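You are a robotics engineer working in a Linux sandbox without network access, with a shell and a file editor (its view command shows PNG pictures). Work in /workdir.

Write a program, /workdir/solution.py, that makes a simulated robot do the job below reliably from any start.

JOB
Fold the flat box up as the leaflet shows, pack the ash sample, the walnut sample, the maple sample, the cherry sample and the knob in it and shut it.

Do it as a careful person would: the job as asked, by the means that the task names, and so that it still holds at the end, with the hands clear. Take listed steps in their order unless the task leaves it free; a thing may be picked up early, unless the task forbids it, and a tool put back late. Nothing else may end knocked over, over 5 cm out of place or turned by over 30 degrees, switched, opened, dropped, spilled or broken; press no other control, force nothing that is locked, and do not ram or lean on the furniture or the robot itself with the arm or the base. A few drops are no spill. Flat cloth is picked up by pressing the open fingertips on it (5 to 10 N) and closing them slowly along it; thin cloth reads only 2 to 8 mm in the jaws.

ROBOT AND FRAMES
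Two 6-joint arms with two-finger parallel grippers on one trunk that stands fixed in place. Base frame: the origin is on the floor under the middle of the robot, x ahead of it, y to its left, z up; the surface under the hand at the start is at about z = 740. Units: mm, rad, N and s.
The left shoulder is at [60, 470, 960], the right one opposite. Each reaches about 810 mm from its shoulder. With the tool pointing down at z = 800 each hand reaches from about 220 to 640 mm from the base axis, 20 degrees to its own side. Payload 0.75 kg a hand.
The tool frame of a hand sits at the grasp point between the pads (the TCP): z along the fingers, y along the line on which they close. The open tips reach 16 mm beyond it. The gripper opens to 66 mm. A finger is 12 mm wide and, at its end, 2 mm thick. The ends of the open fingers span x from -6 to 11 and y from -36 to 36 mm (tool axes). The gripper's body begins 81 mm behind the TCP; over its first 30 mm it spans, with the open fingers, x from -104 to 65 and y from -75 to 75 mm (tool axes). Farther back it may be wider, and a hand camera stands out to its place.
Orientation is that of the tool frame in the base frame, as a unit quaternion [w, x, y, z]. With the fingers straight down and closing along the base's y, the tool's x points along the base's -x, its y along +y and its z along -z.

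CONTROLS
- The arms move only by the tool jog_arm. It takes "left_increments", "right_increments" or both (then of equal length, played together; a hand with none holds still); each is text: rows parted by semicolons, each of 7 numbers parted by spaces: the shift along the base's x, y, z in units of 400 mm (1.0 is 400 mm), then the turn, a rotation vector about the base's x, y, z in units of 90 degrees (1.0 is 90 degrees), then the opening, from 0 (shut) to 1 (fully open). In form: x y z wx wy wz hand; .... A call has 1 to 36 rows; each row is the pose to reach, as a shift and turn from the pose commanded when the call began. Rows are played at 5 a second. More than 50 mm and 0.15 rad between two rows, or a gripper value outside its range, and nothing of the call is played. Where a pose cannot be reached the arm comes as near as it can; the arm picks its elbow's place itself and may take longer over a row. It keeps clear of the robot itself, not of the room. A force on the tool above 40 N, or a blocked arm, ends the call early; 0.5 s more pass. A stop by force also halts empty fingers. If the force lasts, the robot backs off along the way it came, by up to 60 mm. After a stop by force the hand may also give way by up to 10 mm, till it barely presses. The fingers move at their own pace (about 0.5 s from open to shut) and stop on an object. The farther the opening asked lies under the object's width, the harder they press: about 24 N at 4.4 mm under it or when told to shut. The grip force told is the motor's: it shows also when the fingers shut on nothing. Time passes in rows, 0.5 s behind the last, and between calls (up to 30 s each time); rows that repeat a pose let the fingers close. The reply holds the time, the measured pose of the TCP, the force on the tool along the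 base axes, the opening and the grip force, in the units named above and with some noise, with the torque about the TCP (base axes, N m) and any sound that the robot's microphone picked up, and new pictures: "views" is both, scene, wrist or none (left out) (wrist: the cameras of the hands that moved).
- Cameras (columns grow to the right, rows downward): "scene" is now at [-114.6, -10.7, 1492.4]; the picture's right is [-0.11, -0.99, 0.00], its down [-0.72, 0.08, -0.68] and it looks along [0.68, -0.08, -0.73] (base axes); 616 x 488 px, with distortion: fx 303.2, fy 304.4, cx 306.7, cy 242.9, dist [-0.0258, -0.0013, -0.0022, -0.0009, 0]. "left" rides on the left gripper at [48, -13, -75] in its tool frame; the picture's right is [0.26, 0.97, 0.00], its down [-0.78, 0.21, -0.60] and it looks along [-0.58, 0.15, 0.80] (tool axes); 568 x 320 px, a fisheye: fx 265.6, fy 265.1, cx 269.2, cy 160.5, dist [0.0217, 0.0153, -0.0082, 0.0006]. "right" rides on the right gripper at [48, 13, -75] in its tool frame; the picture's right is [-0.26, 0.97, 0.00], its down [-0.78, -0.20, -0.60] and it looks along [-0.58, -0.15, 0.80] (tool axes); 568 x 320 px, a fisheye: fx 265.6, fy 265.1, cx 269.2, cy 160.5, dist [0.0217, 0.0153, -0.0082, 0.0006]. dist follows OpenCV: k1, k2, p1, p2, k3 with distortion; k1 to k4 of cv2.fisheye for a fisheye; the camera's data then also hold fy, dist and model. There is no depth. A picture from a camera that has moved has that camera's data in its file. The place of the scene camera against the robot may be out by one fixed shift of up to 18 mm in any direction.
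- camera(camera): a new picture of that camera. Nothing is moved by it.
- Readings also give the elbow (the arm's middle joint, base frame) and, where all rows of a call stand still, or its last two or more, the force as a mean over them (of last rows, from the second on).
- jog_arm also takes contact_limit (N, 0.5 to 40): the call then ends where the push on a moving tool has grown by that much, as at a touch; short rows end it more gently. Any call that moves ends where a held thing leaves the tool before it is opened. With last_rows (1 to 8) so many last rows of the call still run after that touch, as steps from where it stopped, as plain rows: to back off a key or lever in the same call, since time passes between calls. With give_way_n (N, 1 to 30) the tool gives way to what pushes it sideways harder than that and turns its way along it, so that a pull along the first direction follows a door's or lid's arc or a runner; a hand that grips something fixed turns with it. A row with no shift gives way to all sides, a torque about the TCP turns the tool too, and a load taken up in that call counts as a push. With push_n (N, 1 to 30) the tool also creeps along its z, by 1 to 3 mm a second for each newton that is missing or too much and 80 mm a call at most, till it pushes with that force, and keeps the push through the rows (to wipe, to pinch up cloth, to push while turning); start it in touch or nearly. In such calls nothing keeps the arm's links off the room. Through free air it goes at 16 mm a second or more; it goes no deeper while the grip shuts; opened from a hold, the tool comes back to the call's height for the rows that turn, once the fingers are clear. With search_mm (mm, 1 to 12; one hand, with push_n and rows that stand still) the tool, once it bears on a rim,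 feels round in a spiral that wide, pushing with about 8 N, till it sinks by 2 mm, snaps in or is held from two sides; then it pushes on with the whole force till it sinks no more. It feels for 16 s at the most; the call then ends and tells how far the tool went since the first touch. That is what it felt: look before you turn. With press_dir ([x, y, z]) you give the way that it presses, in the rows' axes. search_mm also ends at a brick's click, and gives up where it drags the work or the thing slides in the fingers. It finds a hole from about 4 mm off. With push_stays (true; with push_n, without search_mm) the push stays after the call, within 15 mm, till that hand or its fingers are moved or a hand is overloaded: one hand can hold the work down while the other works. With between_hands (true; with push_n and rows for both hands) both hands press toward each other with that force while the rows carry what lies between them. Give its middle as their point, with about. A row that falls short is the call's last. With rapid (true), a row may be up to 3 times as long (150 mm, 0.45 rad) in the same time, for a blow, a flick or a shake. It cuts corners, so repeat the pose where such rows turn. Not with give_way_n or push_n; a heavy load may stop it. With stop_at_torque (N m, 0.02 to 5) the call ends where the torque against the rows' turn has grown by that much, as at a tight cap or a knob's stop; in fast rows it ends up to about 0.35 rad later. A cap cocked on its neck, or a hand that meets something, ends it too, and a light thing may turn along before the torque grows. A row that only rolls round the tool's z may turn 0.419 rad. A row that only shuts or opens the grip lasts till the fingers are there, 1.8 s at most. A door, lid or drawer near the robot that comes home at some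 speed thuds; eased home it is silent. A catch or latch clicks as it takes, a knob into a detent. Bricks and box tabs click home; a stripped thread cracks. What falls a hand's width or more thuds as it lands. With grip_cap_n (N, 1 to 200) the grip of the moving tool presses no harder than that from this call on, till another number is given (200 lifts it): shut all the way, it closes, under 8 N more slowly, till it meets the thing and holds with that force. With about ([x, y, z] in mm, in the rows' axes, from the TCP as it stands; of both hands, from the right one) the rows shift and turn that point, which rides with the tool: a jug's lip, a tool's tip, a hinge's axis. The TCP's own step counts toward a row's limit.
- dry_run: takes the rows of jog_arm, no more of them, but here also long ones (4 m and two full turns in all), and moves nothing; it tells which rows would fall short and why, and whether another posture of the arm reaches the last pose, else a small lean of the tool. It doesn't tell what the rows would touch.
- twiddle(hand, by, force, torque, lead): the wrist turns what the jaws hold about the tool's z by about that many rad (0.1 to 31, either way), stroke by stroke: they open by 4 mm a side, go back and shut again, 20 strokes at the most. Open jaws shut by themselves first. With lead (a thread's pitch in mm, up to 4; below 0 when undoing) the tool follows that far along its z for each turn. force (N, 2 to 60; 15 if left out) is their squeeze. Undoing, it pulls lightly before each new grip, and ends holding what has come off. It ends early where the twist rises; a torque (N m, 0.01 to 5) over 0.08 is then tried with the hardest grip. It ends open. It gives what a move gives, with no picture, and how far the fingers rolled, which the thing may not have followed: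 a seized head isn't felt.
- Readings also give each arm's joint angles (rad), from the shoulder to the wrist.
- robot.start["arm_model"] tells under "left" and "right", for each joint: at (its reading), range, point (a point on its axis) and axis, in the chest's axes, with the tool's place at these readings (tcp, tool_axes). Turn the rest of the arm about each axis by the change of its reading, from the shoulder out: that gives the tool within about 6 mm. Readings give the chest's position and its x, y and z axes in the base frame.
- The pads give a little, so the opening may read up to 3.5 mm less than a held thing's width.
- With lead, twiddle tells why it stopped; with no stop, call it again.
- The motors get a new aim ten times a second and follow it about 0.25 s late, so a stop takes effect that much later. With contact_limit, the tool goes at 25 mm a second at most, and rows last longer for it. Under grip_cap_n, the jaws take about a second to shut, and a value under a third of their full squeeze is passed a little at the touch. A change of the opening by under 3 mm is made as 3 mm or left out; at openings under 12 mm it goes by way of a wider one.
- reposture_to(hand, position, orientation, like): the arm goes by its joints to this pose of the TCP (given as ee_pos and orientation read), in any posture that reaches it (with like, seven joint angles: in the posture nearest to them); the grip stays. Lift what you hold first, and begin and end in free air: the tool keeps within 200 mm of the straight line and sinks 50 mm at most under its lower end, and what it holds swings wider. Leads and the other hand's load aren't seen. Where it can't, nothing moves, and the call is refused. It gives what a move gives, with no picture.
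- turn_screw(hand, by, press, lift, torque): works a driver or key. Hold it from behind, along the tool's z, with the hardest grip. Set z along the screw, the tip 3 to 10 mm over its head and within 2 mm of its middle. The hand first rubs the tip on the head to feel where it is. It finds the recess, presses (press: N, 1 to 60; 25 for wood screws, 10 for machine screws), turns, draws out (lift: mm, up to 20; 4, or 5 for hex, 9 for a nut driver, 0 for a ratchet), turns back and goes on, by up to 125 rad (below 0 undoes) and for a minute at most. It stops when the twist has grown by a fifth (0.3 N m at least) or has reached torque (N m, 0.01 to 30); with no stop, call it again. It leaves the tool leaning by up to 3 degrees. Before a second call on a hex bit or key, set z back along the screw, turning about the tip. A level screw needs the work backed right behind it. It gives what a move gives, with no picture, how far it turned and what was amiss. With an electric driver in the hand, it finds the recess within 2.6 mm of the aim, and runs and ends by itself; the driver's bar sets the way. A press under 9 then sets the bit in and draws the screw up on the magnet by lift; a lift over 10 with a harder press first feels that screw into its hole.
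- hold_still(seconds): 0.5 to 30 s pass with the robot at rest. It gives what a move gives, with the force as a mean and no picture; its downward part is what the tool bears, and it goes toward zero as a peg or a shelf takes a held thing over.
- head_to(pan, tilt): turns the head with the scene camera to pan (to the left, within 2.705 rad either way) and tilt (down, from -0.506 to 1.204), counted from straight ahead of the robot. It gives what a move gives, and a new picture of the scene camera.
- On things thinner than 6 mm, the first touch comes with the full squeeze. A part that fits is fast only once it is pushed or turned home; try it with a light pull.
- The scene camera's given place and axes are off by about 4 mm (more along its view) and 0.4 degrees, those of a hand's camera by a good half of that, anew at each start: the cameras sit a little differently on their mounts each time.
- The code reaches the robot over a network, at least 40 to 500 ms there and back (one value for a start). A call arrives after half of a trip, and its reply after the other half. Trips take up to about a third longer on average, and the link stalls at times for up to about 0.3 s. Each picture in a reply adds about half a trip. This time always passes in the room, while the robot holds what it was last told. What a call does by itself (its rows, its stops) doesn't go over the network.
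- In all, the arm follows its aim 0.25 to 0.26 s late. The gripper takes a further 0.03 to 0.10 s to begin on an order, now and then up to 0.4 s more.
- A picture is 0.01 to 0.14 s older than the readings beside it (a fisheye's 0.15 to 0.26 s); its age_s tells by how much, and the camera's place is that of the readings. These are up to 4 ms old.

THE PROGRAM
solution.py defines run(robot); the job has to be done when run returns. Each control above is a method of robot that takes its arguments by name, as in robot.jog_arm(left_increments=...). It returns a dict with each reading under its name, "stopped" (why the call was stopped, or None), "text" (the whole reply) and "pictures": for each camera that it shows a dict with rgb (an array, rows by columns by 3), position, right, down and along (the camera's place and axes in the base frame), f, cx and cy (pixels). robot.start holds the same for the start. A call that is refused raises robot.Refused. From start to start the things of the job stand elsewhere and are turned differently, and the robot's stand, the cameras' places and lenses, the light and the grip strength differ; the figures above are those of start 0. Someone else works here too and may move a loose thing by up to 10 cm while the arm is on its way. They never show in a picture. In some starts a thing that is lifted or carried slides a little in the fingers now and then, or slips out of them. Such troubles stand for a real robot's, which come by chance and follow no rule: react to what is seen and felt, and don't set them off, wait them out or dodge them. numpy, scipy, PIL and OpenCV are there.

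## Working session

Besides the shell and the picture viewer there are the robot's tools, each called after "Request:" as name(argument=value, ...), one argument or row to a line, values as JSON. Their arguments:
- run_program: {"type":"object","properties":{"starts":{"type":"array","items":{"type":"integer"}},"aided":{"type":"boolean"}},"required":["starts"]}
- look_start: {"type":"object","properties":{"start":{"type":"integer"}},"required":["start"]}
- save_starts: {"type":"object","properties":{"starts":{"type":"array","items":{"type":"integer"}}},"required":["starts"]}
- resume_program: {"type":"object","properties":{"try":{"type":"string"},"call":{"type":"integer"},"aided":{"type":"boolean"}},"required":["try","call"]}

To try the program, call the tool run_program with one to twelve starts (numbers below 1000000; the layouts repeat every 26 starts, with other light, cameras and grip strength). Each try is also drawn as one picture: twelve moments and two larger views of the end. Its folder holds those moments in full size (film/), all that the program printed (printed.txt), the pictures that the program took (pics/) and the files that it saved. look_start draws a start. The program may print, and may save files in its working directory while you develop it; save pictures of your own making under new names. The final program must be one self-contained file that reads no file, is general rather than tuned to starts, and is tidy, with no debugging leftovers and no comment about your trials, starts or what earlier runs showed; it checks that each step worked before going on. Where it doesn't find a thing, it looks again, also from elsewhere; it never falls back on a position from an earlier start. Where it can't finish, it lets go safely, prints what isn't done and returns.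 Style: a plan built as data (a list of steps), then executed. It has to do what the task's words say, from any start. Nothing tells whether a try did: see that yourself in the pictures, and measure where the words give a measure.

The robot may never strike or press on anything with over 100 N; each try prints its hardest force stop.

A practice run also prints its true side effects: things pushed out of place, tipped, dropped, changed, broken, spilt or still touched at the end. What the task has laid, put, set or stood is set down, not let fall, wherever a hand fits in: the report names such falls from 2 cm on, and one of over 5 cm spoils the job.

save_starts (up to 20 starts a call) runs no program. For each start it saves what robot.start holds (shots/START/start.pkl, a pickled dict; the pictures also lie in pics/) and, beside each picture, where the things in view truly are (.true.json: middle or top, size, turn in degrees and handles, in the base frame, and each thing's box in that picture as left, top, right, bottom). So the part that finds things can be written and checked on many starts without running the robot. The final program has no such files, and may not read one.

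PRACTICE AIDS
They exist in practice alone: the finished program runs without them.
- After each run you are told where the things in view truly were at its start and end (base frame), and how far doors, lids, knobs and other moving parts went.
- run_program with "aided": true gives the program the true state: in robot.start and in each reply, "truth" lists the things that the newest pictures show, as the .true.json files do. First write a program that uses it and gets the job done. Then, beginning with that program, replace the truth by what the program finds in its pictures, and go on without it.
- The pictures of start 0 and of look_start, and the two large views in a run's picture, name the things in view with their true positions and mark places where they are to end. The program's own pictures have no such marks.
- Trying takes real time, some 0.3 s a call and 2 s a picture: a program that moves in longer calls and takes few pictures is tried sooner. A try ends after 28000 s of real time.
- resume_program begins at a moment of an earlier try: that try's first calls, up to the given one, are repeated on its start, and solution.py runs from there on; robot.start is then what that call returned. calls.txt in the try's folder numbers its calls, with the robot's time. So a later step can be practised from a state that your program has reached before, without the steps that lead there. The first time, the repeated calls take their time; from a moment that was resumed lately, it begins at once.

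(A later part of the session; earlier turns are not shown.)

```bash
cd /workdir && cat src/p4*.py
```

```text
# ---------------------------------------------------------------- moves that all steps use

THINGS = {f"{wood} sample": [(70, 48, 0, 18)] for wood in ("ash", "walnut", "maple", "cherry")}
THINGS["knob"] = [(24, 24, 0, 15), (33.5, 33.5, 15, 22)]
REST = {name: inverse(name, np.array([330, 330 * side, 916.0]), pointing(0))
        for name, side in SIDE.items()}

Station = namedtuple("Station", "pose mover")
Hold = namedtuple("Hold", "hand point lean roll gap force")


def on_corner(point, axes):
    """Where a leaning fingertip's middle is when its lower corner is at the point."""
    return np.array(point, float) + Z * 6.5 * abs(axes[2, 0])


class Job:
    """The robot, and what it knows of the things on the table."""

    def __init__(self, robot):
        self.robot, self.box = robot, Box()
        self.things = {name: Thing(name, tiers) for name, tiers in THINGS.items()}
        self.rig = Rig(robot, self.box)
        self.left, self.right = self.rig.hands
        self.play = self.rig.play
        self.scene_errors = np.zeros(6)
        self.whites = {name: [] for name in ("scene", *SIDE)}
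        self.station = self.hold = None

    def view(self, hand=None):
        name = hand.name if hand else "scene"
        picture = self.robot.camera(camera=name)["pictures"][name]
        return View(picture, hand, self.scene_errors, self.whites[name])

    def look(self, *hands, bent=()):
        """Finds the box anew, from the scene camera and these hands' cameras. The angles of
        the creases that have just been bent may be far from what is expected."""
        box, views = self.box, [self.view(hand) for hand in (None, *hands)]
        for panel in bent:
            hinge_angle(views, box, panel, np.arange(-40, 131, 5))
        angles = [(box.angles, name, 6 if name in bent else 3)
                  for name, angle in box.angles.items() if angle]
        for moved in (False, True):
            if moved:
                search(views[:1], box, around(box, 120), 8, box.pose[2] + np.arange(-40, 41, 5))
            agree, disagree = adjust(views, box, pose_unknowns(box) + angles, (16, 8, 4, 3))
            if agree.sum() > 40 + 2 * disagree.sum():
                return
        raise Setback("the box is not to be seen")

    def in_place(self, margin=1.0):
        """Whether the box is near enough to its station."""
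        off = self.box.pose - self.station.pose
        return norm(off[:2]) < 7 * margin and abs(off[2]) < 2.5 * margin

    def hover(self, hand, point, axes, gap, finger=0, height=70):
        """Brings a hand over a point of the box, and makes sure that the box is still there."""
        before = self.box.at(*point)
        hand.swing(point + Z * height, axes, gap, finger)
        self.play(settle=True)
        self.look(hand)
        if norm(self.box.at(*point) - before) > 20:
            raise Setback("the box has moved")

    def descend(self, hand, point, axes=None, finger=0, **options):
        """Down to 4 mm over a point in stages, so that the arm's sag is taken out."""
        for height, step in ((12, 20), (4, 4)):
            hand.line(point + Z * height, axes, finger=finger, step=step)
            self.play(settle=True, **options)

    def push(self, hand, point, force, **how):
        """Queues a move with a force, against which the other hand braces the box."""
        holder = getattr(self, self.hold.hand)
        hand.line(point, force=force, **how)
        holder.line(force=-force * [1, 1, 0] - Z * self.hold.force,
                    rows=len(hand.rows) - len(holder.rows))

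    def press(self, hand, point, axes, gap, force):
        point = on_corner(point, axes)
        self.descend(hand, point, axes)
        hand.line(point, gap=gap, step=2)
        hand.line(force=-Z * force, rows=3)
        self.play()
        if abs(hand.now()[2] - point[2]) > 8:
            raise Setback(f"the {hand.name} hand does not bear on the {hand.body.name}")

    def ease(self, hand):
        """Takes the force off the fingertips where they are."""
        hand.line(np.r_[hand.now()[:2], hand.aim()[0][2]], force=NO_FORCE, rows=2)

    def slide(self, hands, pose, force):
        """Drags the body on which the hands press to a pose."""
        grips = [(hand, np.r_[hand.now()[:2], hand.aim()[0][2]], hand.aim()[1]) for hand in hands]
        hands[0].body.pose[:] = pose
        rows = max(norm(point - hand.aim()[0]) for hand, point, _ in grips) / 10
        for hand, point, axes in grips:
            hand.line(force=(0.4 * unit(point - hand.aim()[0]) - Z) * force, rows=2)
            hand.line(point, axes, step=12, rows=max(rows, 2))
        self.play()
        for _ in range(4):
            if any(norm((hand.now() - point)[:2]) > 2.5 for hand, point, _ in grips):
                for hand in hands:
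                    hand.line(force=np.r_[hand.push()[:2], -force], rows=2)
                self.play()
        for hand in hands:
            self.ease(hand)
            hand.by(Z * 70, step=15)
        self.play()

    def withdraw(self, *hands):
        """The hands rise and go to their sides of the table; one that holds the box goes last."""
        holder = self.hold and self.hold.hand
        for hand in sorted(hands or self.rig.hands, key=lambda hand: hand.name == holder):
            hand.body = self.box
            if hand.name == holder:
                self.ease(hand)
                self.hold = None
            if norm(hand.q - REST[hand.name]) > 0.01:
                hand.by(Z * max(0, 95 - hand.aim()[0][2]), force=NO_FORCE, step=15)
                hand.sweep(REST[hand.name], FULL_GAP)
                self.play(settle=True, grip_cap_n=200)

    def recover(self):
        """Lets go, backs both hands out of whatever they were doing, and starts them afresh."""
        holder = self.hold and self.hold.hand
        self.station = self.hold = None
        for hand in self.rig.hands:
            hand.rows, hand.body = [], self.box
        for hand in sorted(self.rig.hands, key=lambda hand: hand.name == holder):
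            hand.q, hand.gap, hand.force = hand.measured, hand.width, NO_FORCE
            hand.line(gap=min(hand.width + 14, FULL_GAP), rows=4)
            try:
                hand.by(-hand.aim()[1][:, 2] * 50, step=8)
                hand.by(Z * 50, step=12)
            except Setback:
                pass
            self.play(grip_cap_n=200)
        self.withdraw()
        self.rig.home()
        self.withdraw()

    def prepare(self, station, hold):
        """Sees that the box is at its station, held as the next step needs it."""
        if station is None or (station, hold) == (self.station, self.hold) and self.in_place(2):
            return
        margin = 2 if station == self.station else 1
        self.station = station
        self.withdraw()
        self.look()
        for attempt in range(5):
            if self.in_place(margin + attempt / 4):
                break
            station.mover(self, station.pose)
            self.withdraw()
            self.look()
        else:
            raise Setback("the box does not stay where it is put")
        if hold:
            hand = getattr(self, hold.hand)
            axes = leaning(X, Y * SIDE[hold.hand], hold.lean, 0, hold.roll)
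            self.hover(hand, np.array(hold.point), axes, hold.gap)
            self.hold = hold
            self.press(hand, hold.point, axes, hold.gap, hold.force)

    def expect(self, panel, least, most=130):
        angle = self.box.angles[panel]
        if not least <= angle <= most:
            raise Setback(f"the {panel} stands at {angle:.0f} degrees")


def touching(hand, *points):
    """The most upright orientation in which a hand reaches the farthest of some points, or None."""
    root = hand.body.local(shoulder(hand.name))
    point = max(points, key=lambda point: norm(point - root))
    choices = [pointing(heading(point - root), tilt) for tilt in range(0, 53, 2)]
    return next((axes for axes in choices if hand.reaches(point, axes)), None)


def drag(job, pose):
    """Slides the blank under the fingertips. It takes both hands to turn it truly, but the
    right one may have to bring it within reach of the left first."""
    grips = [(job.right, np.array([0, -60, 3.0]), leaning(X, Y, 0, 0, -1), FULL_GAP)]
    if norm(job.box.pose[:2] - pose[:2]) < 100:
        grips = [(hand, point, touching(hand, point), 10) for hand, point in
                 ((job.right, np.array([0, -170, 3.0])), (job.left, np.array([0, 115, 3.0])))]
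    for hand, point, axes, gap in grips:
        if axes is None:
            raise Setback("the blank is out of reach")
        job.hover(hand, point, axes, gap)
        job.press(hand, point, axes, gap, 10)
    job.slide([grip[0] for grip in grips], pose, 10)


def tow(job, pose, hand, point, axes):
    """Slides the box by a standing wall."""
    job.hover(hand, point, axes, 40)
    hand.line(point, axes, step=12)
    hand.line(gap=0, rows=3)
    job.play(2)
    job.box.pose[:] = pose
    hand.line(point, axes, step=10)
    job.play(settle=True)
    hand.line(rows=2)
    hand.line(gap=33, rows=3)
    hand.by(Z * 65, step=15)
    job.play()


def tow_by_side(job, pose):
    tow(job, pose, job.right, np.array([-92.5, -10, 30]), leaning(X, -Y, 15, 0, -1))


def tow_by_front(job, pose):
    tow(job, pose, job.left, np.array([0, 88, 25.0]), leaning(Y, X, 0))


# ---------------------------------------------------------------- calibrating

def viewpoints(hand, random):
    """Varied joint angles, each safe to go to from the last, at which the hand sees the blank."""
    for _ in range(20000):
        target = np.array([random.uniform(-90, 90), random.uniform(-260, 140), 0])
        azimuth = heading(target - hand.body.local(shoulder(hand.name))) + random.uniform(-70, 70)
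        axes = pointing(azimuth, random.uniform(-15, 50), random.uniform(-170, 170))
        sight = axes @ unit(np.array([-0.35, 0, 0.9]))
        point = target - sight * random.uniform(150, 320) - axes @ [45, 0, -91]
        if sight[2] > -0.6 or not hand.reaches(point, axes):
            continue
        q = hand.solve(point, axes)
        if abs(q[3]) < 1.6 and np.abs(q - hand.q).max() < 2.2:
            x, y, z = np.vstack([hand.outline(a, FULL_GAP)[0] for a in np.linspace(q, hand.q, 8)[:-1]]).T
            if x.min() > 200 and x.max() < 620 and z.min() > TABLE + 55:
                yield q


def find_blank(job):
    view, box = job.view(), job.box
    search([view], box, [(250, 630), (-450, 80)], 14, np.arange(-72, 73, 6))
    agree, disagree = adjust([view], box, pose_unknowns(box, 30, 10), (16, 8, 4, 3))
    if agree[0] < 100 + 2 * disagree[0]:
        raise Setback("the blank is not to be seen")
    return view


def calibrate(job):
    """Finds the errors of both arms and all cameras from many looks at the blank's outline."""
    box, random = job.box, np.random.default_rng(job.rig.calls)
    job.rig.home()
    job.rig.take(job.robot.head_to(pan=random.uniform(-0.1, 0.1), tilt=0.9))
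    views = [find_blank(job)]
    for hand, other in (job.rig.hands[::-1], job.rig.hands):
        other.sweep(inverse(other.name, np.array([330, 520 * SIDE[other.name], 1050]), pointing(0)), FULL_GAP)
        job.play()
        good = []
        for _, q in zip(range(14), viewpoints(hand, random)):
            hand.sweep(q, FULL_GAP)
            job.play(3)
            view = job.view(hand)
            good += [view] * int(align(view, box))
            if len(good) == 8:
                break
        else:
            raise Setback(f"the {hand.name} hand's camera does not find the blank")
        views += good
        hand.sweep(inverse(hand.name, np.array([330, 330 * SIDE[hand.name], 1050]), pointing(0)), FULL_GAP)
        job.play()
    job.withdraw()
    before = box.pose.copy()
    find_blank(job)
    if norm(box.pose - before) > 3:
        raise Setback("the blank has moved")
    unknowns = [(job.scene_errors, *doubt) for doubt in enumerate(SCENE_DOUBT)]
    unknowns += [(hand.errors, *doubt) for hand in job.rig.hands for doubt in enumerate(ARM_DOUBT)]
    agree, disagree = adjust(views, box, pose_unknowns(box, 30, 5) + unknowns, (6, 8, 4, 3))
    if agree.sum() < 4 * disagree.sum():
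        raise Setback("the cameras do not agree")


# ---------------------------------------------------------------- the samples and the knob

SLOTS = [(x, 305, -90) for x in (325, 397, 469, 541, 613)]      # where they wait


def still_there(job, view, thing):
    known = thing.pose.copy()
    score = search([view], thing, around(thing, 6), 3, known[2:], [job.box])
    thing.pose[:] = known
    return score > 0.4


def find_things(job):
    """Finds all things that are not packed: first where they were, else anywhere."""
    job.withdraw()
    job.look()
    things = [thing for thing in job.things.values() if not thing.packed]
    views = [job.view()]
    for closer in (None, (430, 60), (430, 260), (380, -60)):
        if closer:
            tcp = np.array([*closer, 1000.0])
            job.left.sweep(inverse("left", tcp, pointing(-20, 10, 0)), FULL_GAP)
            job.play(2)
            views.append(job.view(job.left))
        found = [thing for thing in things if thing.seen and still_there(job, views[0], thing)]
        for thing in things:
            yaws = [0] if thing.round else np.arange(-90, 90, 15)
            if thing not in found and search(views, thing, [(250, 680), (-330, 370)], 6, yaws,
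                                             [job.box] + found) > 0.55:
                found.append(thing)
        if len(found) == len(things):
            break
    for thing in set(things) - set(found):
        if not thing.sent:
            raise Setback(f"the {thing.name} is not to be seen")
        print(f"The {thing.name} is nowhere on the table, so it has slipped into the box.")
        thing.packed = True
    if not any(thing.seen for thing in things):
        tell_woods_apart(views[0], [thing for thing in things if not thing.round])
    for thing in found:
        thing.seen, thing.sent = True, False


def tell_woods_apart(view, samples):
    """Walnut is the darkest; of the others cherry has the deepest colour and maple the palest."""
    woods = []
    for sample in samples:
        pixels = np.rint(view.project(sample.surface())).astype(int)
        colours = view.rgb[pixels[:, 1], pixels[:, 0]]
        red, _, blue = np.median(colours[np.argsort(colours[:, 2])[:len(colours) // 2]], axis=0)
        woods.append((red, blue / red, sample.pose.copy()))
    walnut, *others = sorted(woods, key=lambda wood: wood[0])
    cherry, ash, maple = sorted(others, key=lambda wood: wood[1])
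    for sample, wood in zip(samples, (ash, walnut, maple, cherry)):
        sample.pose[:] = wood[2]


def grip_point(thing):
    return Z * (12 if thing.round else 7)


def choose_grip(job, thing, most_tilt):
    """Turns the thing's axes so that the left hand can point along them, and returns the most
    upright orientation that it reaches with its fingers clear of everything else."""
    hand, point, yaw = job.left, grip_point(thing), thing.pose[2]
    hand.body = thing
    radial = heading(thing.at(0, 0) - shoulder("left"))
    others = np.vstack([body.rims()[0] for body in (job.box, *job.things.values())
                        if body is not thing])
    yaws = radial + np.array([0, -30, 30, -60, 60, -90]) if thing.round else [
        radial + wrap(yaw - radial, 180)]
    for tilt in range(0, most_tilt + 1, 5):
        for thing.pose[2] in yaws:
            axes = pointing(0, tilt)
            if hand.reaches(point, axes):
                gripper = hand.outline(hand.solve(point, axes), thing.width + 18)[0]
                if cKDTree(gripper).query(others)[0].min() > 3:
                    return axes
    thing.pose[2] = yaw
    return None


def sight(job, hand, point, axes, gap):
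    """Brings a hand over its thing and measures the thing's pose from there."""
    thing = hand.body
    hand.swing(point + Z * 70 + axes[:, 0] * 25, axes, gap)
    job.play(2, settle=True)
    views, yaw = [job.view(hand)], thing.pose[2]
    yaws = yaw + (np.zeros(1) if thing.round else np.arange(-90, 90, 6))
    if search(views, thing, around(thing, 24), 3, yaws, [job.box]) < 0.45:
        raise Setback(f"the {thing.name} has moved")
    adjust(views, thing, pose_unknowns(thing, 4, 0.01 if thing.round else 5), (10, 6, 4))
    if abs(thing.pose[2] - yaw) > 25:
        raise Setback(f"the {thing.name} lies otherwise than it seemed")


def take(job, thing, axes):
    """Grips a thing with the left hand; returns where on it the fingertips have come to be."""
    hand, point = job.left, grip_point(thing)
    sight(job, hand, point, axes, thing.width + 18)
    for height in (thing.height + 14, thing.height):
        hand.line(point + Z * height, axes, step=12)
        job.play(settle=True)
    hand.line(point + Z * 3, step=6)
    job.play()
    if hand.now()[2] > point[2] + 9:
        raise Setback(f"the fingers do not get past the {thing.name}")
    hand.line(point, step=3)
    hand.line(gap=thing.width - 8, rows=3)
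    hand.line(gap=12)
    job.play(2)
    check_grip(hand, thing)
    return hand.now() * [1, 0, 1]


def holds(hand, thing):
    return 14.5 < hand.width < thing.width + 4


def check_grip(hand, thing):
    if not holds(hand, thing):
        raise Setback(f"the {thing.name} is not in the fingers")


def put(job, thing, grip, axes, pose, floor, lift):
    """Carries the thing in the left hand to a pose, lowers it till it bears, and lets go."""
    hand = job.left
    hand.by(Z * (grip[2] + lift - hand.aim()[0][2]), step=12)
    lift += thing.floor - floor
    thing.pose[:], thing.floor = pose, floor
    hand.line(grip + Z * lift, axes, step=20)
    job.play(settle=True, loaded=True)
    for height in [h for h in (42, 24) if h < lift]:
        check_grip(hand, thing)
        hand.line(grip + Z * height, step=9)
        job.play(settle=True, loaded=True)
        if hand.now()[2] > grip[2] + height + 6:
            raise Setback(f"something is in the way of the {thing.name}")
    for height in (12, 4, -1):
        check_grip(hand, thing)
        if hand.now()[2] < hand.aim()[0][2] + 5:
            hand.line(grip + Z * height, step=4)
            job.play(loaded=True)
    hand.line(np.r_[hand.aim()[0][:2], hand.now()[2]], gap=hand.width - 6)
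    hand.line(gap=hand.width + 6, rows=3)
    job.play()
    hand.by(Z * (lift + 10), step=15)
    job.play()


def move(job, thing, axes, pose, floor, lift):
    """Moves a thing to a pose; after a setback it goes back to where it lay."""
    grip = take(job, thing, axes)
    origin, thing.sent = thing.pose.copy(), floor > TABLE
    try:
        put(job, thing, grip, axes, pose, floor, lift)
    except Setback:
        if holds(job.left, thing):
            job.left.rows, job.left.q = [], job.left.measured
            put(job, thing, grip, axes, origin, TABLE, lift)
        thing.floor = TABLE
        raise


def pull(job, hand, thing, pose):
    """Slides a thing that cannot be gripped where it lies."""
    hand.body, point = thing, Z * thing.height
    for measured in (False, True):
        axes = touching(hand, point, point + thing.local(np.r_[pose[:2], TABLE]))
        if axes is None:
            raise Setback(f"the {thing.name} is out of reach")
        if not measured:
            sight(job, hand, point, axes, FULL_GAP)
    hand.line(point + Z * 30, axes, thing.width / 2, step=15)
    job.press(hand, point, axes, thing.width / 2, 10)
    job.slide([hand], pose, 10)


def free_slots(job, thing):
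    others = [other for other in job.things.values() if other is not thing]
    return [slot for slot in SLOTS
            if all(np.any(np.abs(other.pose - slot)[:2] > (58, 80)) for other in others)]


def set_aside(job):
    """Puts the samples and the knob in a row at the left end of the table."""
    for _ in range(2 * len(SLOTS) + 1):
        find_things(job)
        things = list(job.things.values())
        waiting = sorted((thing for thing in things if thing.pose[1] < SLOTS[0][1] - 20),
                         key=lambda thing: norm(thing.at(0, 0) - shoulder("left")))
        if not waiting:
            return
        for thing in waiting:
            free, axes = free_slots(job, thing), choose_grip(job, thing, 30)
            if free and axes is not None:
                move(job, thing, axes, free[0], TABLE, 36)
                break
        else:
            _, y, yaw = waiting[0].pose
            if y < 5:
                pull(job, job.right, waiting[0], (480, 20, yaw))
            else:
                pull(job, job.left, waiting[0], (520, 190, yaw - wrap(yaw + 30, 180) / 2))
    raise Setback("the table is not clear")


def pack(job, name, place):
    thing, box = job.things[name], job.box
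    find_things(job)
    if thing.packed:
        return
    if not job.in_place(2):
        raise Setback("the box has moved")
    axes = choose_grip(job, thing, 15)
    if axes is None:
        x, y, _ = min(free_slots(job, thing) or SLOTS, key=lambda slot: abs(slot[0] - thing.pose[0]))
        pull(job, job.left, thing, (x, y, thing.pose[2] - wrap(thing.pose[2] + 90, 180) / 2))
        raise Setback(f"the {name} could not be gripped where it lay")
    u, v, yaw = place
    move(job, thing, axes, (*box.at(u, v)[:2], box.pose[2] + yaw), TABLE + 3, 68)
    thing.packed = True
```

```bash
cd /workdir && cat src/p5.py
```

```text
# ---------------------------------------------------------------- folding

SPRING_BACK, ELASTIC = 0.61, 14.5     # a crease keeps this share of its bend beyond this angle
UPRIGHT = leaning(Y, X, 0, -3)        # the left hand at the front wall


def rest_after(bend):
    return max(0, SPRING_BACK * (bend - ELASTIC))


class Crease:
    """The inner face of one finger bends a panel about a crease that lies on the table, while
    the other hand holds the box against the push. tool gives the orientation for each angle."""

    def __init__(self, job, hand, place, outward, length, tool):
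        self.job, self.hand = job, hand
        self.hinge, self.outward, self.length = np.array([*place, 1.5]), outward, length
        self.tool, self.finger = tool, np.sign(tool(0)[:, 1] @ outward)
        self.rest, self.torque, self.squeeze = 0, 140, 7

    def at(self, angle, radius):
        """A point of the panel's outer face."""
        return self.hinge + radius * raised(self.outward, angle) - 1.5 * raised(self.outward, angle + 90)

    def tip(self):
        """How far outside the crease and how far over it the fingertip is."""
        tip = self.hand.now(self.finger) - on_corner(self.hinge, self.hand.aim()[1])
        return np.array([tip @ self.outward, tip[2]])

    def push(self, point, force, angle=0, **how):
        axes = self.tool(angle)
        self.job.push(self.hand, on_corner(point, axes), force, axes=axes, finger=self.finger, **how)

    def slipped(self):
        """Whether the finger has run on ahead, with no card to stop it."""
        return (self.hand.aim()[0] - self.hand.now()) @ self.outward > 14

    def force(self, angle):
        """What bends the crease, and presses the edge against the finger so that it holds."""
        bending = self.torque / self.length * np.clip((angle - self.rest) / ELASTIC, 0, 1)
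        inward = bending * cos(angle) / max(sin(angle), 0.02) + np.interp(angle, [30, 70], [7, 0])
        return (bending * raised(self.outward, angle + 90)
                - np.clip(inward, 0, self.squeeze) * raised(self.outward, angle))

    def engage(self, rest, creases=1):
        """Brings the finger down outside the panel, which rests at an angle."""
        self.rest = rest if rest >= 20 else 0
        start = self.overlapping(rest) + self.outward * 14 if self.rest else self.at(0, self.length + 6)
        axes = self.tool(self.rest)
        self.job.hover(self.hand, on_corner(start, axes), axes, FULL_GAP, self.finger, 45)
        self.job.descend(self.hand, on_corner(start, axes), axes, self.finger)
        if not self.rest:
            self.lift(creases)

    def lift(self, creases):
        """Raises the panel's edge off the table by friction, till so many creases in a row keep
        enough of the bend for the finger to get under it."""
        for self.squeeze in (7.5, 9, 8, 10):
            first, most = self.rest, 0
            under = Z * self.length * sin(first)
            self.push(self.at(0, self.length + 6), -4 * Z, step=2)
            self.push(self.at(0, self.length), -self.outward * (self.squeeze + 3) - 3 * Z, step=2)
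            self.job.play(2)
            out, up = self.tip()
            if out > self.length + 10:
                raise Setback("the finger does not get to the edge of the card")
            if out < self.length - 10:      # it was off the table already
                self.rest = 15
                return
            if not first:
                self.hinge += self.outward * np.clip(out + 0.7 - self.length, -2, 2) + Z * (up + 1.5) / 2
            for stage in np.reshape([1, 2, 3, 4.5, 6, 8, 10, 12, 14, *range(17, 69, 3)], (-1, 3)):
                for angle in first + stage:
                    self.push(self.at(angle, self.length - 0.7) - under, self.force(angle), step=3)
                self.job.play()
                if self.slipped():
                    break
                most = heading(self.tip() + [0, 1.5 + under[2]])
                self.rest = max(self.rest, rest_after(most - (creases - 1) * 20))
                if self.rest > 11:
                    break
            self.push(self.at(most, self.length + 15) + Z * 5, NO_FORCE, step=4)
            for angle in np.linspace(most, 0, 5)[1:]:
                self.push(self.at(angle, self.length + 15) + Z * 3, NO_FORCE, step=6)
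            self.job.play()
            if self.rest > 11:
                return
        if self.rest < 6:
            raise Setback("the edge of the card slips off the finger")

    def overlapping(self, angle):
        """Where the fingertip is when the panel, at this angle, bears on the finger's face."""
        overlap = min(self.length * sin(self.rest) - 1, 14)
        if angle <= 90:
            return self.at(angle, self.length) - Z * overlap
        return self.at(angle, self.length - overlap)

    def angle(self):
        tip = self.tip()
        if tip[0] > 1.5:
            return np.degrees(np.arccos(min(1, (tip[0] - 1.5) / self.length)))
        return (heading(tip) + np.degrees(np.arcsin(1.5 / norm(tip)))) % 360

    def follow(self, angle, force, step):
        self.push(self.overlapping(angle), force, angle, step=step,
                  gap=np.interp(angle, [60, 100], [FULL_GAP, 30]))

    def bend(self, most):
        """In stages, learning the crease's torque from how far the finger falls behind."""
        stages = [a for a in (25, 35, 45, 55, 65, 78, 90, 105, 120, 135, 150) if self.rest + 1 < a < most - 5]
        start = self.rest
        for end in [self.rest + 1, *stages, most]:
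            for angle in np.linspace(start, end, int((end - start) / 5) + 2)[1:]:
                self.follow(angle, self.force(angle), 4)
            self.job.play()
            start = end
            if end > 45:
                self.torque += np.clip(np.radians(end - self.angle()) * self.length ** 2 / 4, -50, 50)

    def bear_down(self, most):
        for _ in range(6):
            short = most - self.angle()
            if short < 1.5:
                break
            force = self.hand.force + raised(self.outward, most + 90) * np.clip(short, 2, 5)
            self.push(self.overlapping(most), force, most, rows=3)
            self.job.play(2)
        return self.angle()

    def let_back(self, most):
        end = rest_after(most) - 22
        for angle in np.linspace(most, end, 10)[1:]:
            self.follow(angle, self.hand.force * 0.6 * (angle > end), 6)
        self.hand.by(Z * 60, step=15)
        self.job.play()


def fold_panel(job, panel, place, most, least, roll, lean=(0, 0), toe=(-3, -3)):
    """The right hand raises a side, a wing or the flap, and bends it far enough to stand."""
    box, (_, hinge, outward, outline) = job.box, PANELS[panel]
    length = ((np.array(outline) - hinge) @ outward).max()
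    outward, along = np.array([*outward, 0.0]), np.abs([*outward[::-1], 0.0])

    def tool(angle):
        return leaning(outward, -along, np.interp(angle, [50, 90], lean), np.interp(angle, [90, 130], toe), roll)

    crease = Crease(job, job.right, hinge + place * along[:2], outward, length, tool)
    job.look(bent=[panel])
    crease.engage(box.angles[panel])
    crease.bend(most)
    box.angles[panel] = rest_after(crease.bear_down(most))
    crease.let_back(most)
    ears = [name for name in PANELS if PANELS[name][0] == panel]
    box.angles.update(dict.fromkeys(ears, -32.0))
    job.look(job.left, job.right, bent=[panel, *ears])
    job.expect(panel, least)


def fold_ear(job, hand, panel, roll, most=170):
    """The fingers close over the corner between an ear and its side till both lie together."""
    hand, box = getattr(job, hand), job.box
    side, hinge, along, _ = PANELS[panel]
    outward, along = np.array([*PANELS[side][2], 0.0]), np.array([*along, 0.0])

    def astride(angle, back=0):
        """One finger near the ear's end, the other as far along the side as the gap allows."""
        up, out = raised(outward, box.angles[side]), raised(outward, box.angles[side] - 90)
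        span = min(50, np.sqrt(63 ** 2 - (48 * sin(angle)) ** 2) - 48 * cos(angle))
        on_ear = along * (48 * cos(angle) + 1.5 * sin(angle)) + out * (1.5 * cos(angle) - 48 * sin(angle))
        on_side = out * 1.5 - along * span
        chord = unit(on_ear - on_side)
        inward = along * (chord @ out) - out * (chord @ along)
        fingers = -up * cos(12) - along * sin(12)
        reach = max(5, (9.4 if roll > 0 else 14.8) - 20 * (fingers @ inward))
        corner = outward * 91.5 + [*hinge, 1.5] + up * 28
        return (corner + (on_ear + on_side) / 2 - inward * (reach + back),
                frame(fingers, roll * np.cross(fingers, inward)), min(FULL_GAP, norm(on_ear - on_side)))

    job.hover(hand, *astride(-45, 10))
    hand.line(*astride(-45, 10), step=12)
    job.play(settle=True)
    for angle in (-35, *range(-20, 141, 10), most - 10, most, most):
        hand.line(*astride(angle), step=6)
        if angle in (40, 80, 140):
            job.play()
            if norm(hand.now() - hand.aim()[0]) > 13:
                raise Setback(f"the {panel} has caught on something")
    job.play()
    for angle in range(150, 79, -10):
        hand.line(*astride(angle, 2), step=8)
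    if "front" in panel:                # the side is left upright for the inner wall to pass
        hand.by(-outward * 16, step=4)
        hand.line(rows=2)
        hand.by(outward * 14, step=5)
    hand.by(Z * 60, step=12)
    job.play()
    box.angles[panel] = rest_after(most)
    job.look(hand, bent=[panel])
    job.expect(panel, 65)


def on_inner_wall(front, rolled, radius, off):
    """A point off the inner wall's outer face, for the front wall's angle and how far the inner
    wall is rolled over against it."""
    return (np.array([0, 91.5, 1.5]) + 51 * raised(Y, front) + 7.5 * raised(Y, front + min(rolled * 0.78, 97))
            + radius * raised(Y, front + rolled) - off * raised(Y, front + rolled + 90))


def behind_inner_wall(front, rolled, radius):
    """Where the tip of an upright finger is that pushes the inner wall, radius from its crease."""
    if front + rolled >= 90:
        return on_inner_wall(front, rolled, radius, 1.5)
    return on_inner_wall(front, rolled, 48.5, 1.5) - Z * (48.5 - radius)


def look_at_front(job, *hands):
    """The front wall's angle, and how far the inner wall is rolled over against it."""
    angles = job.box.angles
    job.look(*hands, bent=["front wall", "wall top"])
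    return angles["front wall"], angles["wall top"] + angles["inner wall"]


def raise_front_wall(job):
    """Lifts the inner wall's edge and pushes on till the front wall has been upright."""
    front, rolled = look_at_front(job)
    if front > 35:
        return
    crease = Crease(job, job.left, (0, 144.5), Y, 54, lambda angle: UPRIGHT)
    crease.engage(min(front + rolled, 45), creases=2)
    crease.bend(55)
    for front in range(5, 91, 5):
        crease.push(behind_inner_wall(front, np.interp(front, [0, 50], [55, 38]), 35),
                    -Y * np.interp(front, [0, 45], [4, 2]), step=5,
                    gap=np.interp(front, [45, 80], [FULL_GAP, 30]))
        if front % 30 == 0:
            job.play()
    for front in (80, 65, 50, 35):
        crease.push(behind_inner_wall(front, 20, 35), NO_FORCE, step=8)
    job.left.by(Z * 70, step=15)
    job.play()
    job.box.angles.update({"front wall": 47.0, "wall top": 14.0, "inner wall": 10.0})
    look_at_front(job, job.left)
    job.expect("front wall", 35)


def crease_wall_top(job):
    """Two creases lie close together at the top, and the outer one has to give first. Only a
    push close to them favours it."""
    hand, finger = job.left, np.sign(UPRIGHT[1, 1])
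    front, rest = look_at_front(job)
    start = behind_inner_wall(front, rest, 10) + Y * 16
    job.hover(hand, start, UPRIGHT, FULL_GAP, finger)
    job.descend(hand, start - Z * 4, UPRIGHT, finger)
    for angle in np.linspace(front, 88, 10):
        job.push(hand, behind_inner_wall(angle, np.interp(angle, [front, 70], [rest, rest + 15]), 10),
                 -Y * np.interp(angle, [front, 70], [1, 3.5]), finger=finger, step=5)
    job.play()
    for rolled in np.linspace(rest + 20, 125, 10):
        inward, down = [np.interp(rolled, [45, 90], span) for span in ((7, 0), (10, 13))]
        job.push(hand, behind_inner_wall(90, rolled, 10), -Y * inward - Z * down, gap=50,
                 finger=finger, rows=2)
    job.play(2)
    pressed = heading((hand.now(finger) - on_inner_wall(90, 80, 0, 0))[1:]) % 360 - 90
    job.box.angles.update({"front wall": 48.0, "wall top": 0.36 * pressed, "inner wall": 0.18 * pressed})
    for front, rolled in [(90, a) for a in (110, 90, 70, 55)] + [(a, 50) for a in (75, 60, 45, 35)]:
        job.push(hand, behind_inner_wall(front, rolled, 13), hand.force * 0.5 * (front > 60),
                 finger=finger, step=5)
    hand.by(Z * 70, step=15)
    job.play()
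    job.expect("wall top", 33)


def roll_inner_wall(job):
    """The back of one finger rolls the inner wall over the ears; then both pinch it home. The
    finger has to bear down on it, since only friction pulls the front wall upright."""
    hand, finger = job.left, -np.sign(UPRIGHT[1, 1])
    front, rest = look_at_front(job)
    start = on_inner_wall(front, rest, 28, 18)
    job.hover(hand, start, UPRIGHT, FULL_GAP, finger, 50)
    hand.line(start, UPRIGHT, finger=finger, step=15)
    job.play(settle=True)
    for angle, rolled, down in np.linspace((front, rest + 10, 1), (89, max(110, rest + 25), 5), 10):
        hand.line(on_inner_wall(angle, rolled, 28, 2.5), force=-1.5 * Y - down * Z, finger=finger, step=5)
    job.play()
    if hand.now()[1] < hand.aim()[0][1] - 18:
        raise Setback("the finger has slid off the inner wall")
    job.box.angles.update({"front wall": 52.0, "wall top": 50.0, "inner wall": 50.0})
    for rolled, radius, spare in np.linspace((rolled, 28, 25), (158, 41, -20), 13)[1:]:
        tip = on_inner_wall(90, rolled, radius, 1.5)
        hand.line(tip, gap=92 - tip[1] + max(spare, 0), force=-6 * Z, finger=finger, step=4)
    job.play(2)
    for gap, push in ((18, 3), (0, 8), (0, 12), (0, 15), (22, 6), (0, 15), (0, 15), (0, 15)):
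        if hand.width > 12:             # the tabs scrape over the base, so the arm helps
            job.push(hand, np.array([0, 93 - max(gap, 14) / 2, 12]), Y * push, gap=gap, rows=3)
            job.play(2 if gap else 6)
    pinched = hand.width
    job.push(hand, hand.aim()[0], NO_FORCE, rows=3)
    hand.line(np.array([0, 72, 14.0]), gap=60, rows=4)
    job.play(2)
    hand.by(Z * 70, step=15)
    job.play()
    if not 6 < pinched < 14:
        raise Setback("the inner wall does not lie against the front wall")
    job.box.angles.update({"front wall": 90.0, "wall top": 72.0, "inner wall": 108.0})


def lock_tabs(job):
    """Pushes the inner wall down between the fingers till both tabs click, and flattens its top."""
    hand, point, axes = job.left, np.array([0, 89, 16.0]), leaning(Y, X, 0, 3)
    if job.rig.clicks < 2:
        job.hover(hand, point, axes, 35, height=58)
        job.descend(hand, point - Z * 4, axes)
        hand.line(gap=0, rows=2)
        job.play(5, grip_cap_n=12)
        for force in (8, 14, 20, 25, 30):
            if job.rig.clicks < 2 and hand.now()[2] > 7:
                hand.line(hand.now(), force=-Z * force, rows=2)
                job.play(2)
        hand.line(hand.now(), force=NO_FORCE, rows=2)
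        hand.line(gap=35, rows=3)
        job.play(2, grip_cap_n=200)
        hand.by(Z * 70, step=15)
        job.play()
    point, axes = np.array([0, 85, 54.0]), leaning(X, Y, 0)
    job.hover(hand, point, axes, FULL_GAP, height=35)
    job.press(hand, point, axes, FULL_GAP, 23)
    job.ease(hand)
    hand.by(Z * 40, step=10)
    job.play()
    if job.rig.clicks < 2:
        raise Setback("the tabs have not both clicked")
    job.box.angles.update({"wall top": 88.0, "inner wall": 92.0})


# ---------------------------------------------------------------- the lid

SHUT = {"back wall": 89.0, "lid": 90.0, "flap": 90.0}
SPRUNG = {"back wall": 52.0, "lid": 52.0, "flap": 55.0}


def on_lid(back, lid, distance, off=0):
    """A point of the lid at a distance from its crease, or off it toward the inside."""
    return (np.array([0, -91.5, 1.5]) + 51.3 * raised(-Y, back) + distance * raised(-Y, back + lid)
            + off * raised(-Y, back + lid + 90))


def behind_lid(axes, back, lid, distance):
    """Where the fingertips are when their corners bear on the lid's outside."""
    return on_lid(back, lid, distance, -1.5) - axes[:, 0] * 5 * np.clip(
        3 * axes[:, 0] @ raised(-Y, back + lid + 90), -1, 1)


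def lift_lid(job):
    """Pulls the lid up by its flap, so that the back crease keeps it clear of the table."""
    hand = job.right

    def on_flap(back):
        flap = raised(-Y, back + np.interp(back, [0, 30], [85, 64]))
        return (on_lid(back, 0, 172.8) + 22 * (flap - X), frame(X - flap, np.cross(flap, X)))

    point, axes = on_flap(0)
    job.hover(hand, point - axes[:, 2] * 60, axes, 56, height=0)
    hand.line(point, axes)
    hand.line(gap=0, rows=3)
    job.play(2)
    for back in range(3, 64, 3):
        hand.line(*on_flap(back), force=2 * raised(-Y, back) + raised(-Y, back + 90), step=12)
    job.play()
    for back in range(63, 29, -4):
        hand.line(*on_flap(back), force=NO_FORCE, step=15)
    hand.line(gap=50, rows=3)
    hand.by(-hand.aim()[1][:, 2] * 60, step=15)
    job.play()
    job.box.angles.update({"back wall": 16.0, "lid": 1.0, "flap": 60.0})
    job.withdraw(hand)
    job.look(hand, bent=["back wall"])
    job.expect("back wall", 11)


def push_lid_up(job):
    """The fingers go under the lid's end and push till the back wall is upright. They slide
    outward as they go, since pushing toward the box would buckle the lid's crease."""
    hand, axes = job.right, leaning(X, -Y, 57)
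    rest = job.box.angles["back wall"] + 0.77 * job.box.angles["lid"]

    def under(back, overlap):
        return on_lid(back, 0, 173.7, -1.5) - overlap * raised(-Y, max(back, 45.5)) - axes[:, 0] * 5

    start = np.maximum(under(rest - 8, 28), [-np.inf, -np.inf, 36])
    job.hover(hand, start - Y * 100, axes, 50, height=50)
    hand.line(start - Y * 60, axes, step=25)
    job.play(settle=True)
    hand.line(start, step=10)
    path = [(under(back, np.interp(back, [rest, 99], [28, 14])), back)
            for back in np.arange(99, max(rest, 22) - 3, -3)[::-1]]
    for point, back in path:
        hand.line(point, force=raised(-Y, back), step=12)
    job.play()
    return path


def raise_back_wall(job):
    hand = job.right
    for point, back in push_lid_up(job)[::-2]:
        hand.line(point, force=NO_FORCE, step=20)
    hand.by(-Y * 60, step=20)
    job.play()
    job.box.angles.update({"back wall": 32.0, "lid": 1.0})
    job.look(bent=["back wall"])
    job.expect("back wall", 22)


def push_sprung_lid_up(job):
    """Once the lid is creased, its wings pass the ears only if the back wall itself is pushed."""
    hand, axes = job.right, leaning(X, -Y, 50)
    start = np.array([0, -150, 38.0])
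    job.hover(hand, start, axes, 50, height=20)
    hand.line(start, axes)
    job.play(settle=True)
    for lid, distance in ((0, -10), (0, 0), (30, 5), (55, 12), (57, 100)):
        hand.line(behind_lid(axes, 90, lid, distance), force=2 * Y, step=6)
    job.play(settle=True)


def swing_lid_over(job):
    """The right hand pushes the lid over the box till its wings are between the sides."""
    hand = job.right

    def lower(angles):
        for lid in angles:
            axes = leaning(X, -Y, np.interp(lid, [20, 60], [57, 50]))
            hand.line(behind_lid(axes, 90, lid, 100), axes, force=raised(-Y, 90 + lid), step=10)
        job.play(settle=True)

    if job.box.angles["lid"] < 40:
        push_lid_up(job)
        for stage in np.reshape(range(10, 53, 3), (3, -1)):
            lower(stage)
    else:
        push_sprung_lid_up(job)
    job.box.angles.update({"back wall": 87.0, "lid": 65.0})
    job.ease(job.left)
    job.hold = None
    job.left.line(np.array([0, 135, 70.0]))
    job.left.by(Z * 100, step=20)
    job.play(settle=True)
    lower((56, 58, 60, 62))


def tuck_flap(job):
    """The left hand pinches the corner between lid and flap, and lowers the flap into the box,
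    which the right hand backs. The flap's spring against the front wall then keeps the lid shut."""
    left, right = job.left, job.right

    def on_top(lid):
        return on_lid(88, lid, 137, -1.5)

    def astride(lid, flap):
        way = 88 + lid + flap
        chord = (on_lid(88, lid, 173.2) + np.interp(flap, [55, 110], [34, 26]) * raised(-Y, way)
                 - 1.5 * raised(-Y, way + 90) - on_top(lid))
        return on_top(lid), leaning(Y, X, 0, heading(chord[1:])), min(norm(chord), FULL_GAP)

    def play_down(**how):
        job.play(2, **how)
        if left.now(-1)[2] > left.aim(-1)[0][2] + 9:
            raise Setback("the flap does not go in")

    job.hover(left, *astride(71, 42), -1, 45)
    left.line(*astride(71, 42), force=-1.5 * Z, finger=-1, step=5)
    job.play(settle=True)
    for point in ((0, -45, 125), (0, -120, 70), (0, -110, 40)):
        right.line(np.array(point, float), force=NO_FORCE, step=15)
    job.play(settle=True)
    right.line(behind_lid(right.aim()[1], 88, 0, -12), force=Y, step=4)
    job.play()
    right.line(force=2.5 * Y, rows=8)
    for flap in range(50, 121, 5):
        left.line(*astride(71, flap), finger=-1)
    job.play(3)
    left.line(*astride(83, 120), finger=-1, step=3)
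    right.line(force=NO_FORCE, rows=8)
    play_down()
    left.line(on_top(83), leaning(Y, X, 0, 8), FULL_GAP, finger=-1)
    right.by(-Y * 30)
    job.play()
    for _ in range(2):
        left.line(on_top(91.3), force=-3 * Z, finger=-1, step=3)
        play_down(settle=True)
    left.by(Z * 16, force=NO_FORCE, step=2)
    job.play()


def shut_lid(job):
    try:
        swing_lid_over(job)
        tuck_flap(job)
        job.box.angles.update(SHUT)
        job.withdraw()
        job.look(bent=["lid"])
        job.expect("lid", 84)
    except Setback:
        if job.box.angles["back wall"] > 70:
            job.box.angles.update(SPRUNG)
        raise


# ---------------------------------------------------------------- the plan

# Where the box has to be for both arms to reach its parts, and how it gets there.
FOR_NEAR_SIDE = Station((435, -55, 0), drag)
FOR_FAR_SIDE = Station((378, -72, -4), tow_by_side)
FOR_FRONT = Station((412, 42, 0), tow_by_side)
FOR_LID = Station((418, 120, -1), tow_by_front)

# How one hand presses the box on the table while the other works.
BASE_FAR = Hold("left", (45, 20, 3), 38, 1, 66, 20)
BASE_NEAR = Hold("left", (-35, 20, 3), 35, 1, 40, 20)
BASE_BACK = Hold("right", (0, -35, 3), 40, 1, 0, 20)
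BASE_MIDDLE = Hold("left", (0, 10, 3), 18, 1, 66, 12)
LID_NEAR = Hold("left", (-30, -200, 3), 40, -1, 40, 20)
LID_FAR = Hold("left", (35, -200, 3), 40, -1, 20, 20)
LID_MIDDLE = Hold("left", (0, -190, 3), 40, -1, 40, 20)
FRONT_WALL = Hold("left", (0, 82, 54), 50, 1, 60, 8)

Step = namedtuple("Step", "title station hold action details attempts", defaults=[{}, 4])

PLAN = [
    Step("calibrate the arms", None, None, calibrate),
    Step("clear a place to fold", None, None, set_aside, attempts=10),
    Step("fold the near side", FOR_NEAR_SIDE, BASE_FAR, fold_panel,
         dict(panel="near side", place=5, most=160, least=72, roll=-1, lean=(0, 35))),
    Step("fold the near back ear", FOR_NEAR_SIDE, BASE_FAR, fold_ear,
         dict(hand="right", panel="near back ear", roll=-1)),
    Step("fold the far side", FOR_FAR_SIDE, BASE_NEAR, fold_panel,
         dict(panel="far side", place=5, most=158, least=72, roll=1, lean=(12, 35))),
    Step("fold the far back ear", FOR_FAR_SIDE, BASE_NEAR, fold_ear,
         dict(hand="right", panel="far back ear", roll=1)),
    Step("fold the far front ear", FOR_FRONT, BASE_BACK, fold_ear,
         dict(hand="left", panel="far front ear", roll=1)),
    Step("fold the near front ear", FOR_FRONT, BASE_BACK, fold_ear,
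         dict(hand="left", panel="near front ear", roll=-1)),
    Step("raise the front wall", FOR_FRONT, BASE_BACK, raise_front_wall),
    Step("crease the top of the front wall", FOR_FRONT, BASE_BACK, crease_wall_top),
    Step("roll the inner wall over the ears", FOR_FRONT, BASE_BACK, roll_inner_wall),
    Step("lock the tabs", FOR_FRONT, BASE_BACK, lock_tabs),
    Step("fold the far wing", FOR_LID, LID_NEAR, fold_panel,
         dict(panel="far wing", place=-215, most=171, least=80, roll=1, lean=(12, 30))),
    Step("fold the near wing", FOR_LID, LID_FAR, fold_panel,
         dict(panel="near wing", place=-215, most=171, least=80, roll=-1, lean=(0, 30))),
    Step("fold the flap", FOR_LID, LID_MIDDLE, fold_panel,
         dict(panel="flap", place=0, most=120, least=45, roll=-1, toe=(-3, -15))),
    Step("lift the lid", FOR_LID, BASE_MIDDLE, lift_lid),
    Step("raise the back wall", FOR_LID, BASE_MIDDLE, raise_back_wall),
    Step("pack the ash sample", FOR_LID, None, pack, dict(name="ash sample", place=(-42, -45, -90))),
    Step("pack the walnut sample", FOR_LID, None, pack, dict(name="walnut sample", place=(42, -45, -90))),
    Step("pack the maple sample", FOR_LID, None, pack, dict(name="maple sample", place=(-42, 35, -90))),
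    Step("pack the cherry sample", FOR_LID, None, pack, dict(name="cherry sample", place=(42, 35, -90))),
    Step("pack the knob", FOR_LID, None, pack, dict(name="knob", place=(0, -5, 0))),
    Step("shut the lid", FOR_LID, FRONT_WALL, shut_lid),
]


def carry_out(job, step):
    """Tries a step a few times; returns whether it worked."""
    for _ in range(step.attempts):
        try:
            job.prepare(step.station, step.hold)
            step.action(job, **step.details)
            return True
        except (Setback, job.robot.Refused) as trouble:
            print(f"{step.title}: {trouble}")
            try:
                job.recover()
            except (Setback, job.robot.Refused) as trouble:
                print(f"backing out: {trouble}")
    return False


def run(robot):
    job = Job(robot)
    for number, step in enumerate(PLAN):
        if not carry_out(job, step):
            print("Not done:", "; ".join(left.title for left in PLAN[number:]))
            return
    print("The box is folded, packed and shut.")
```

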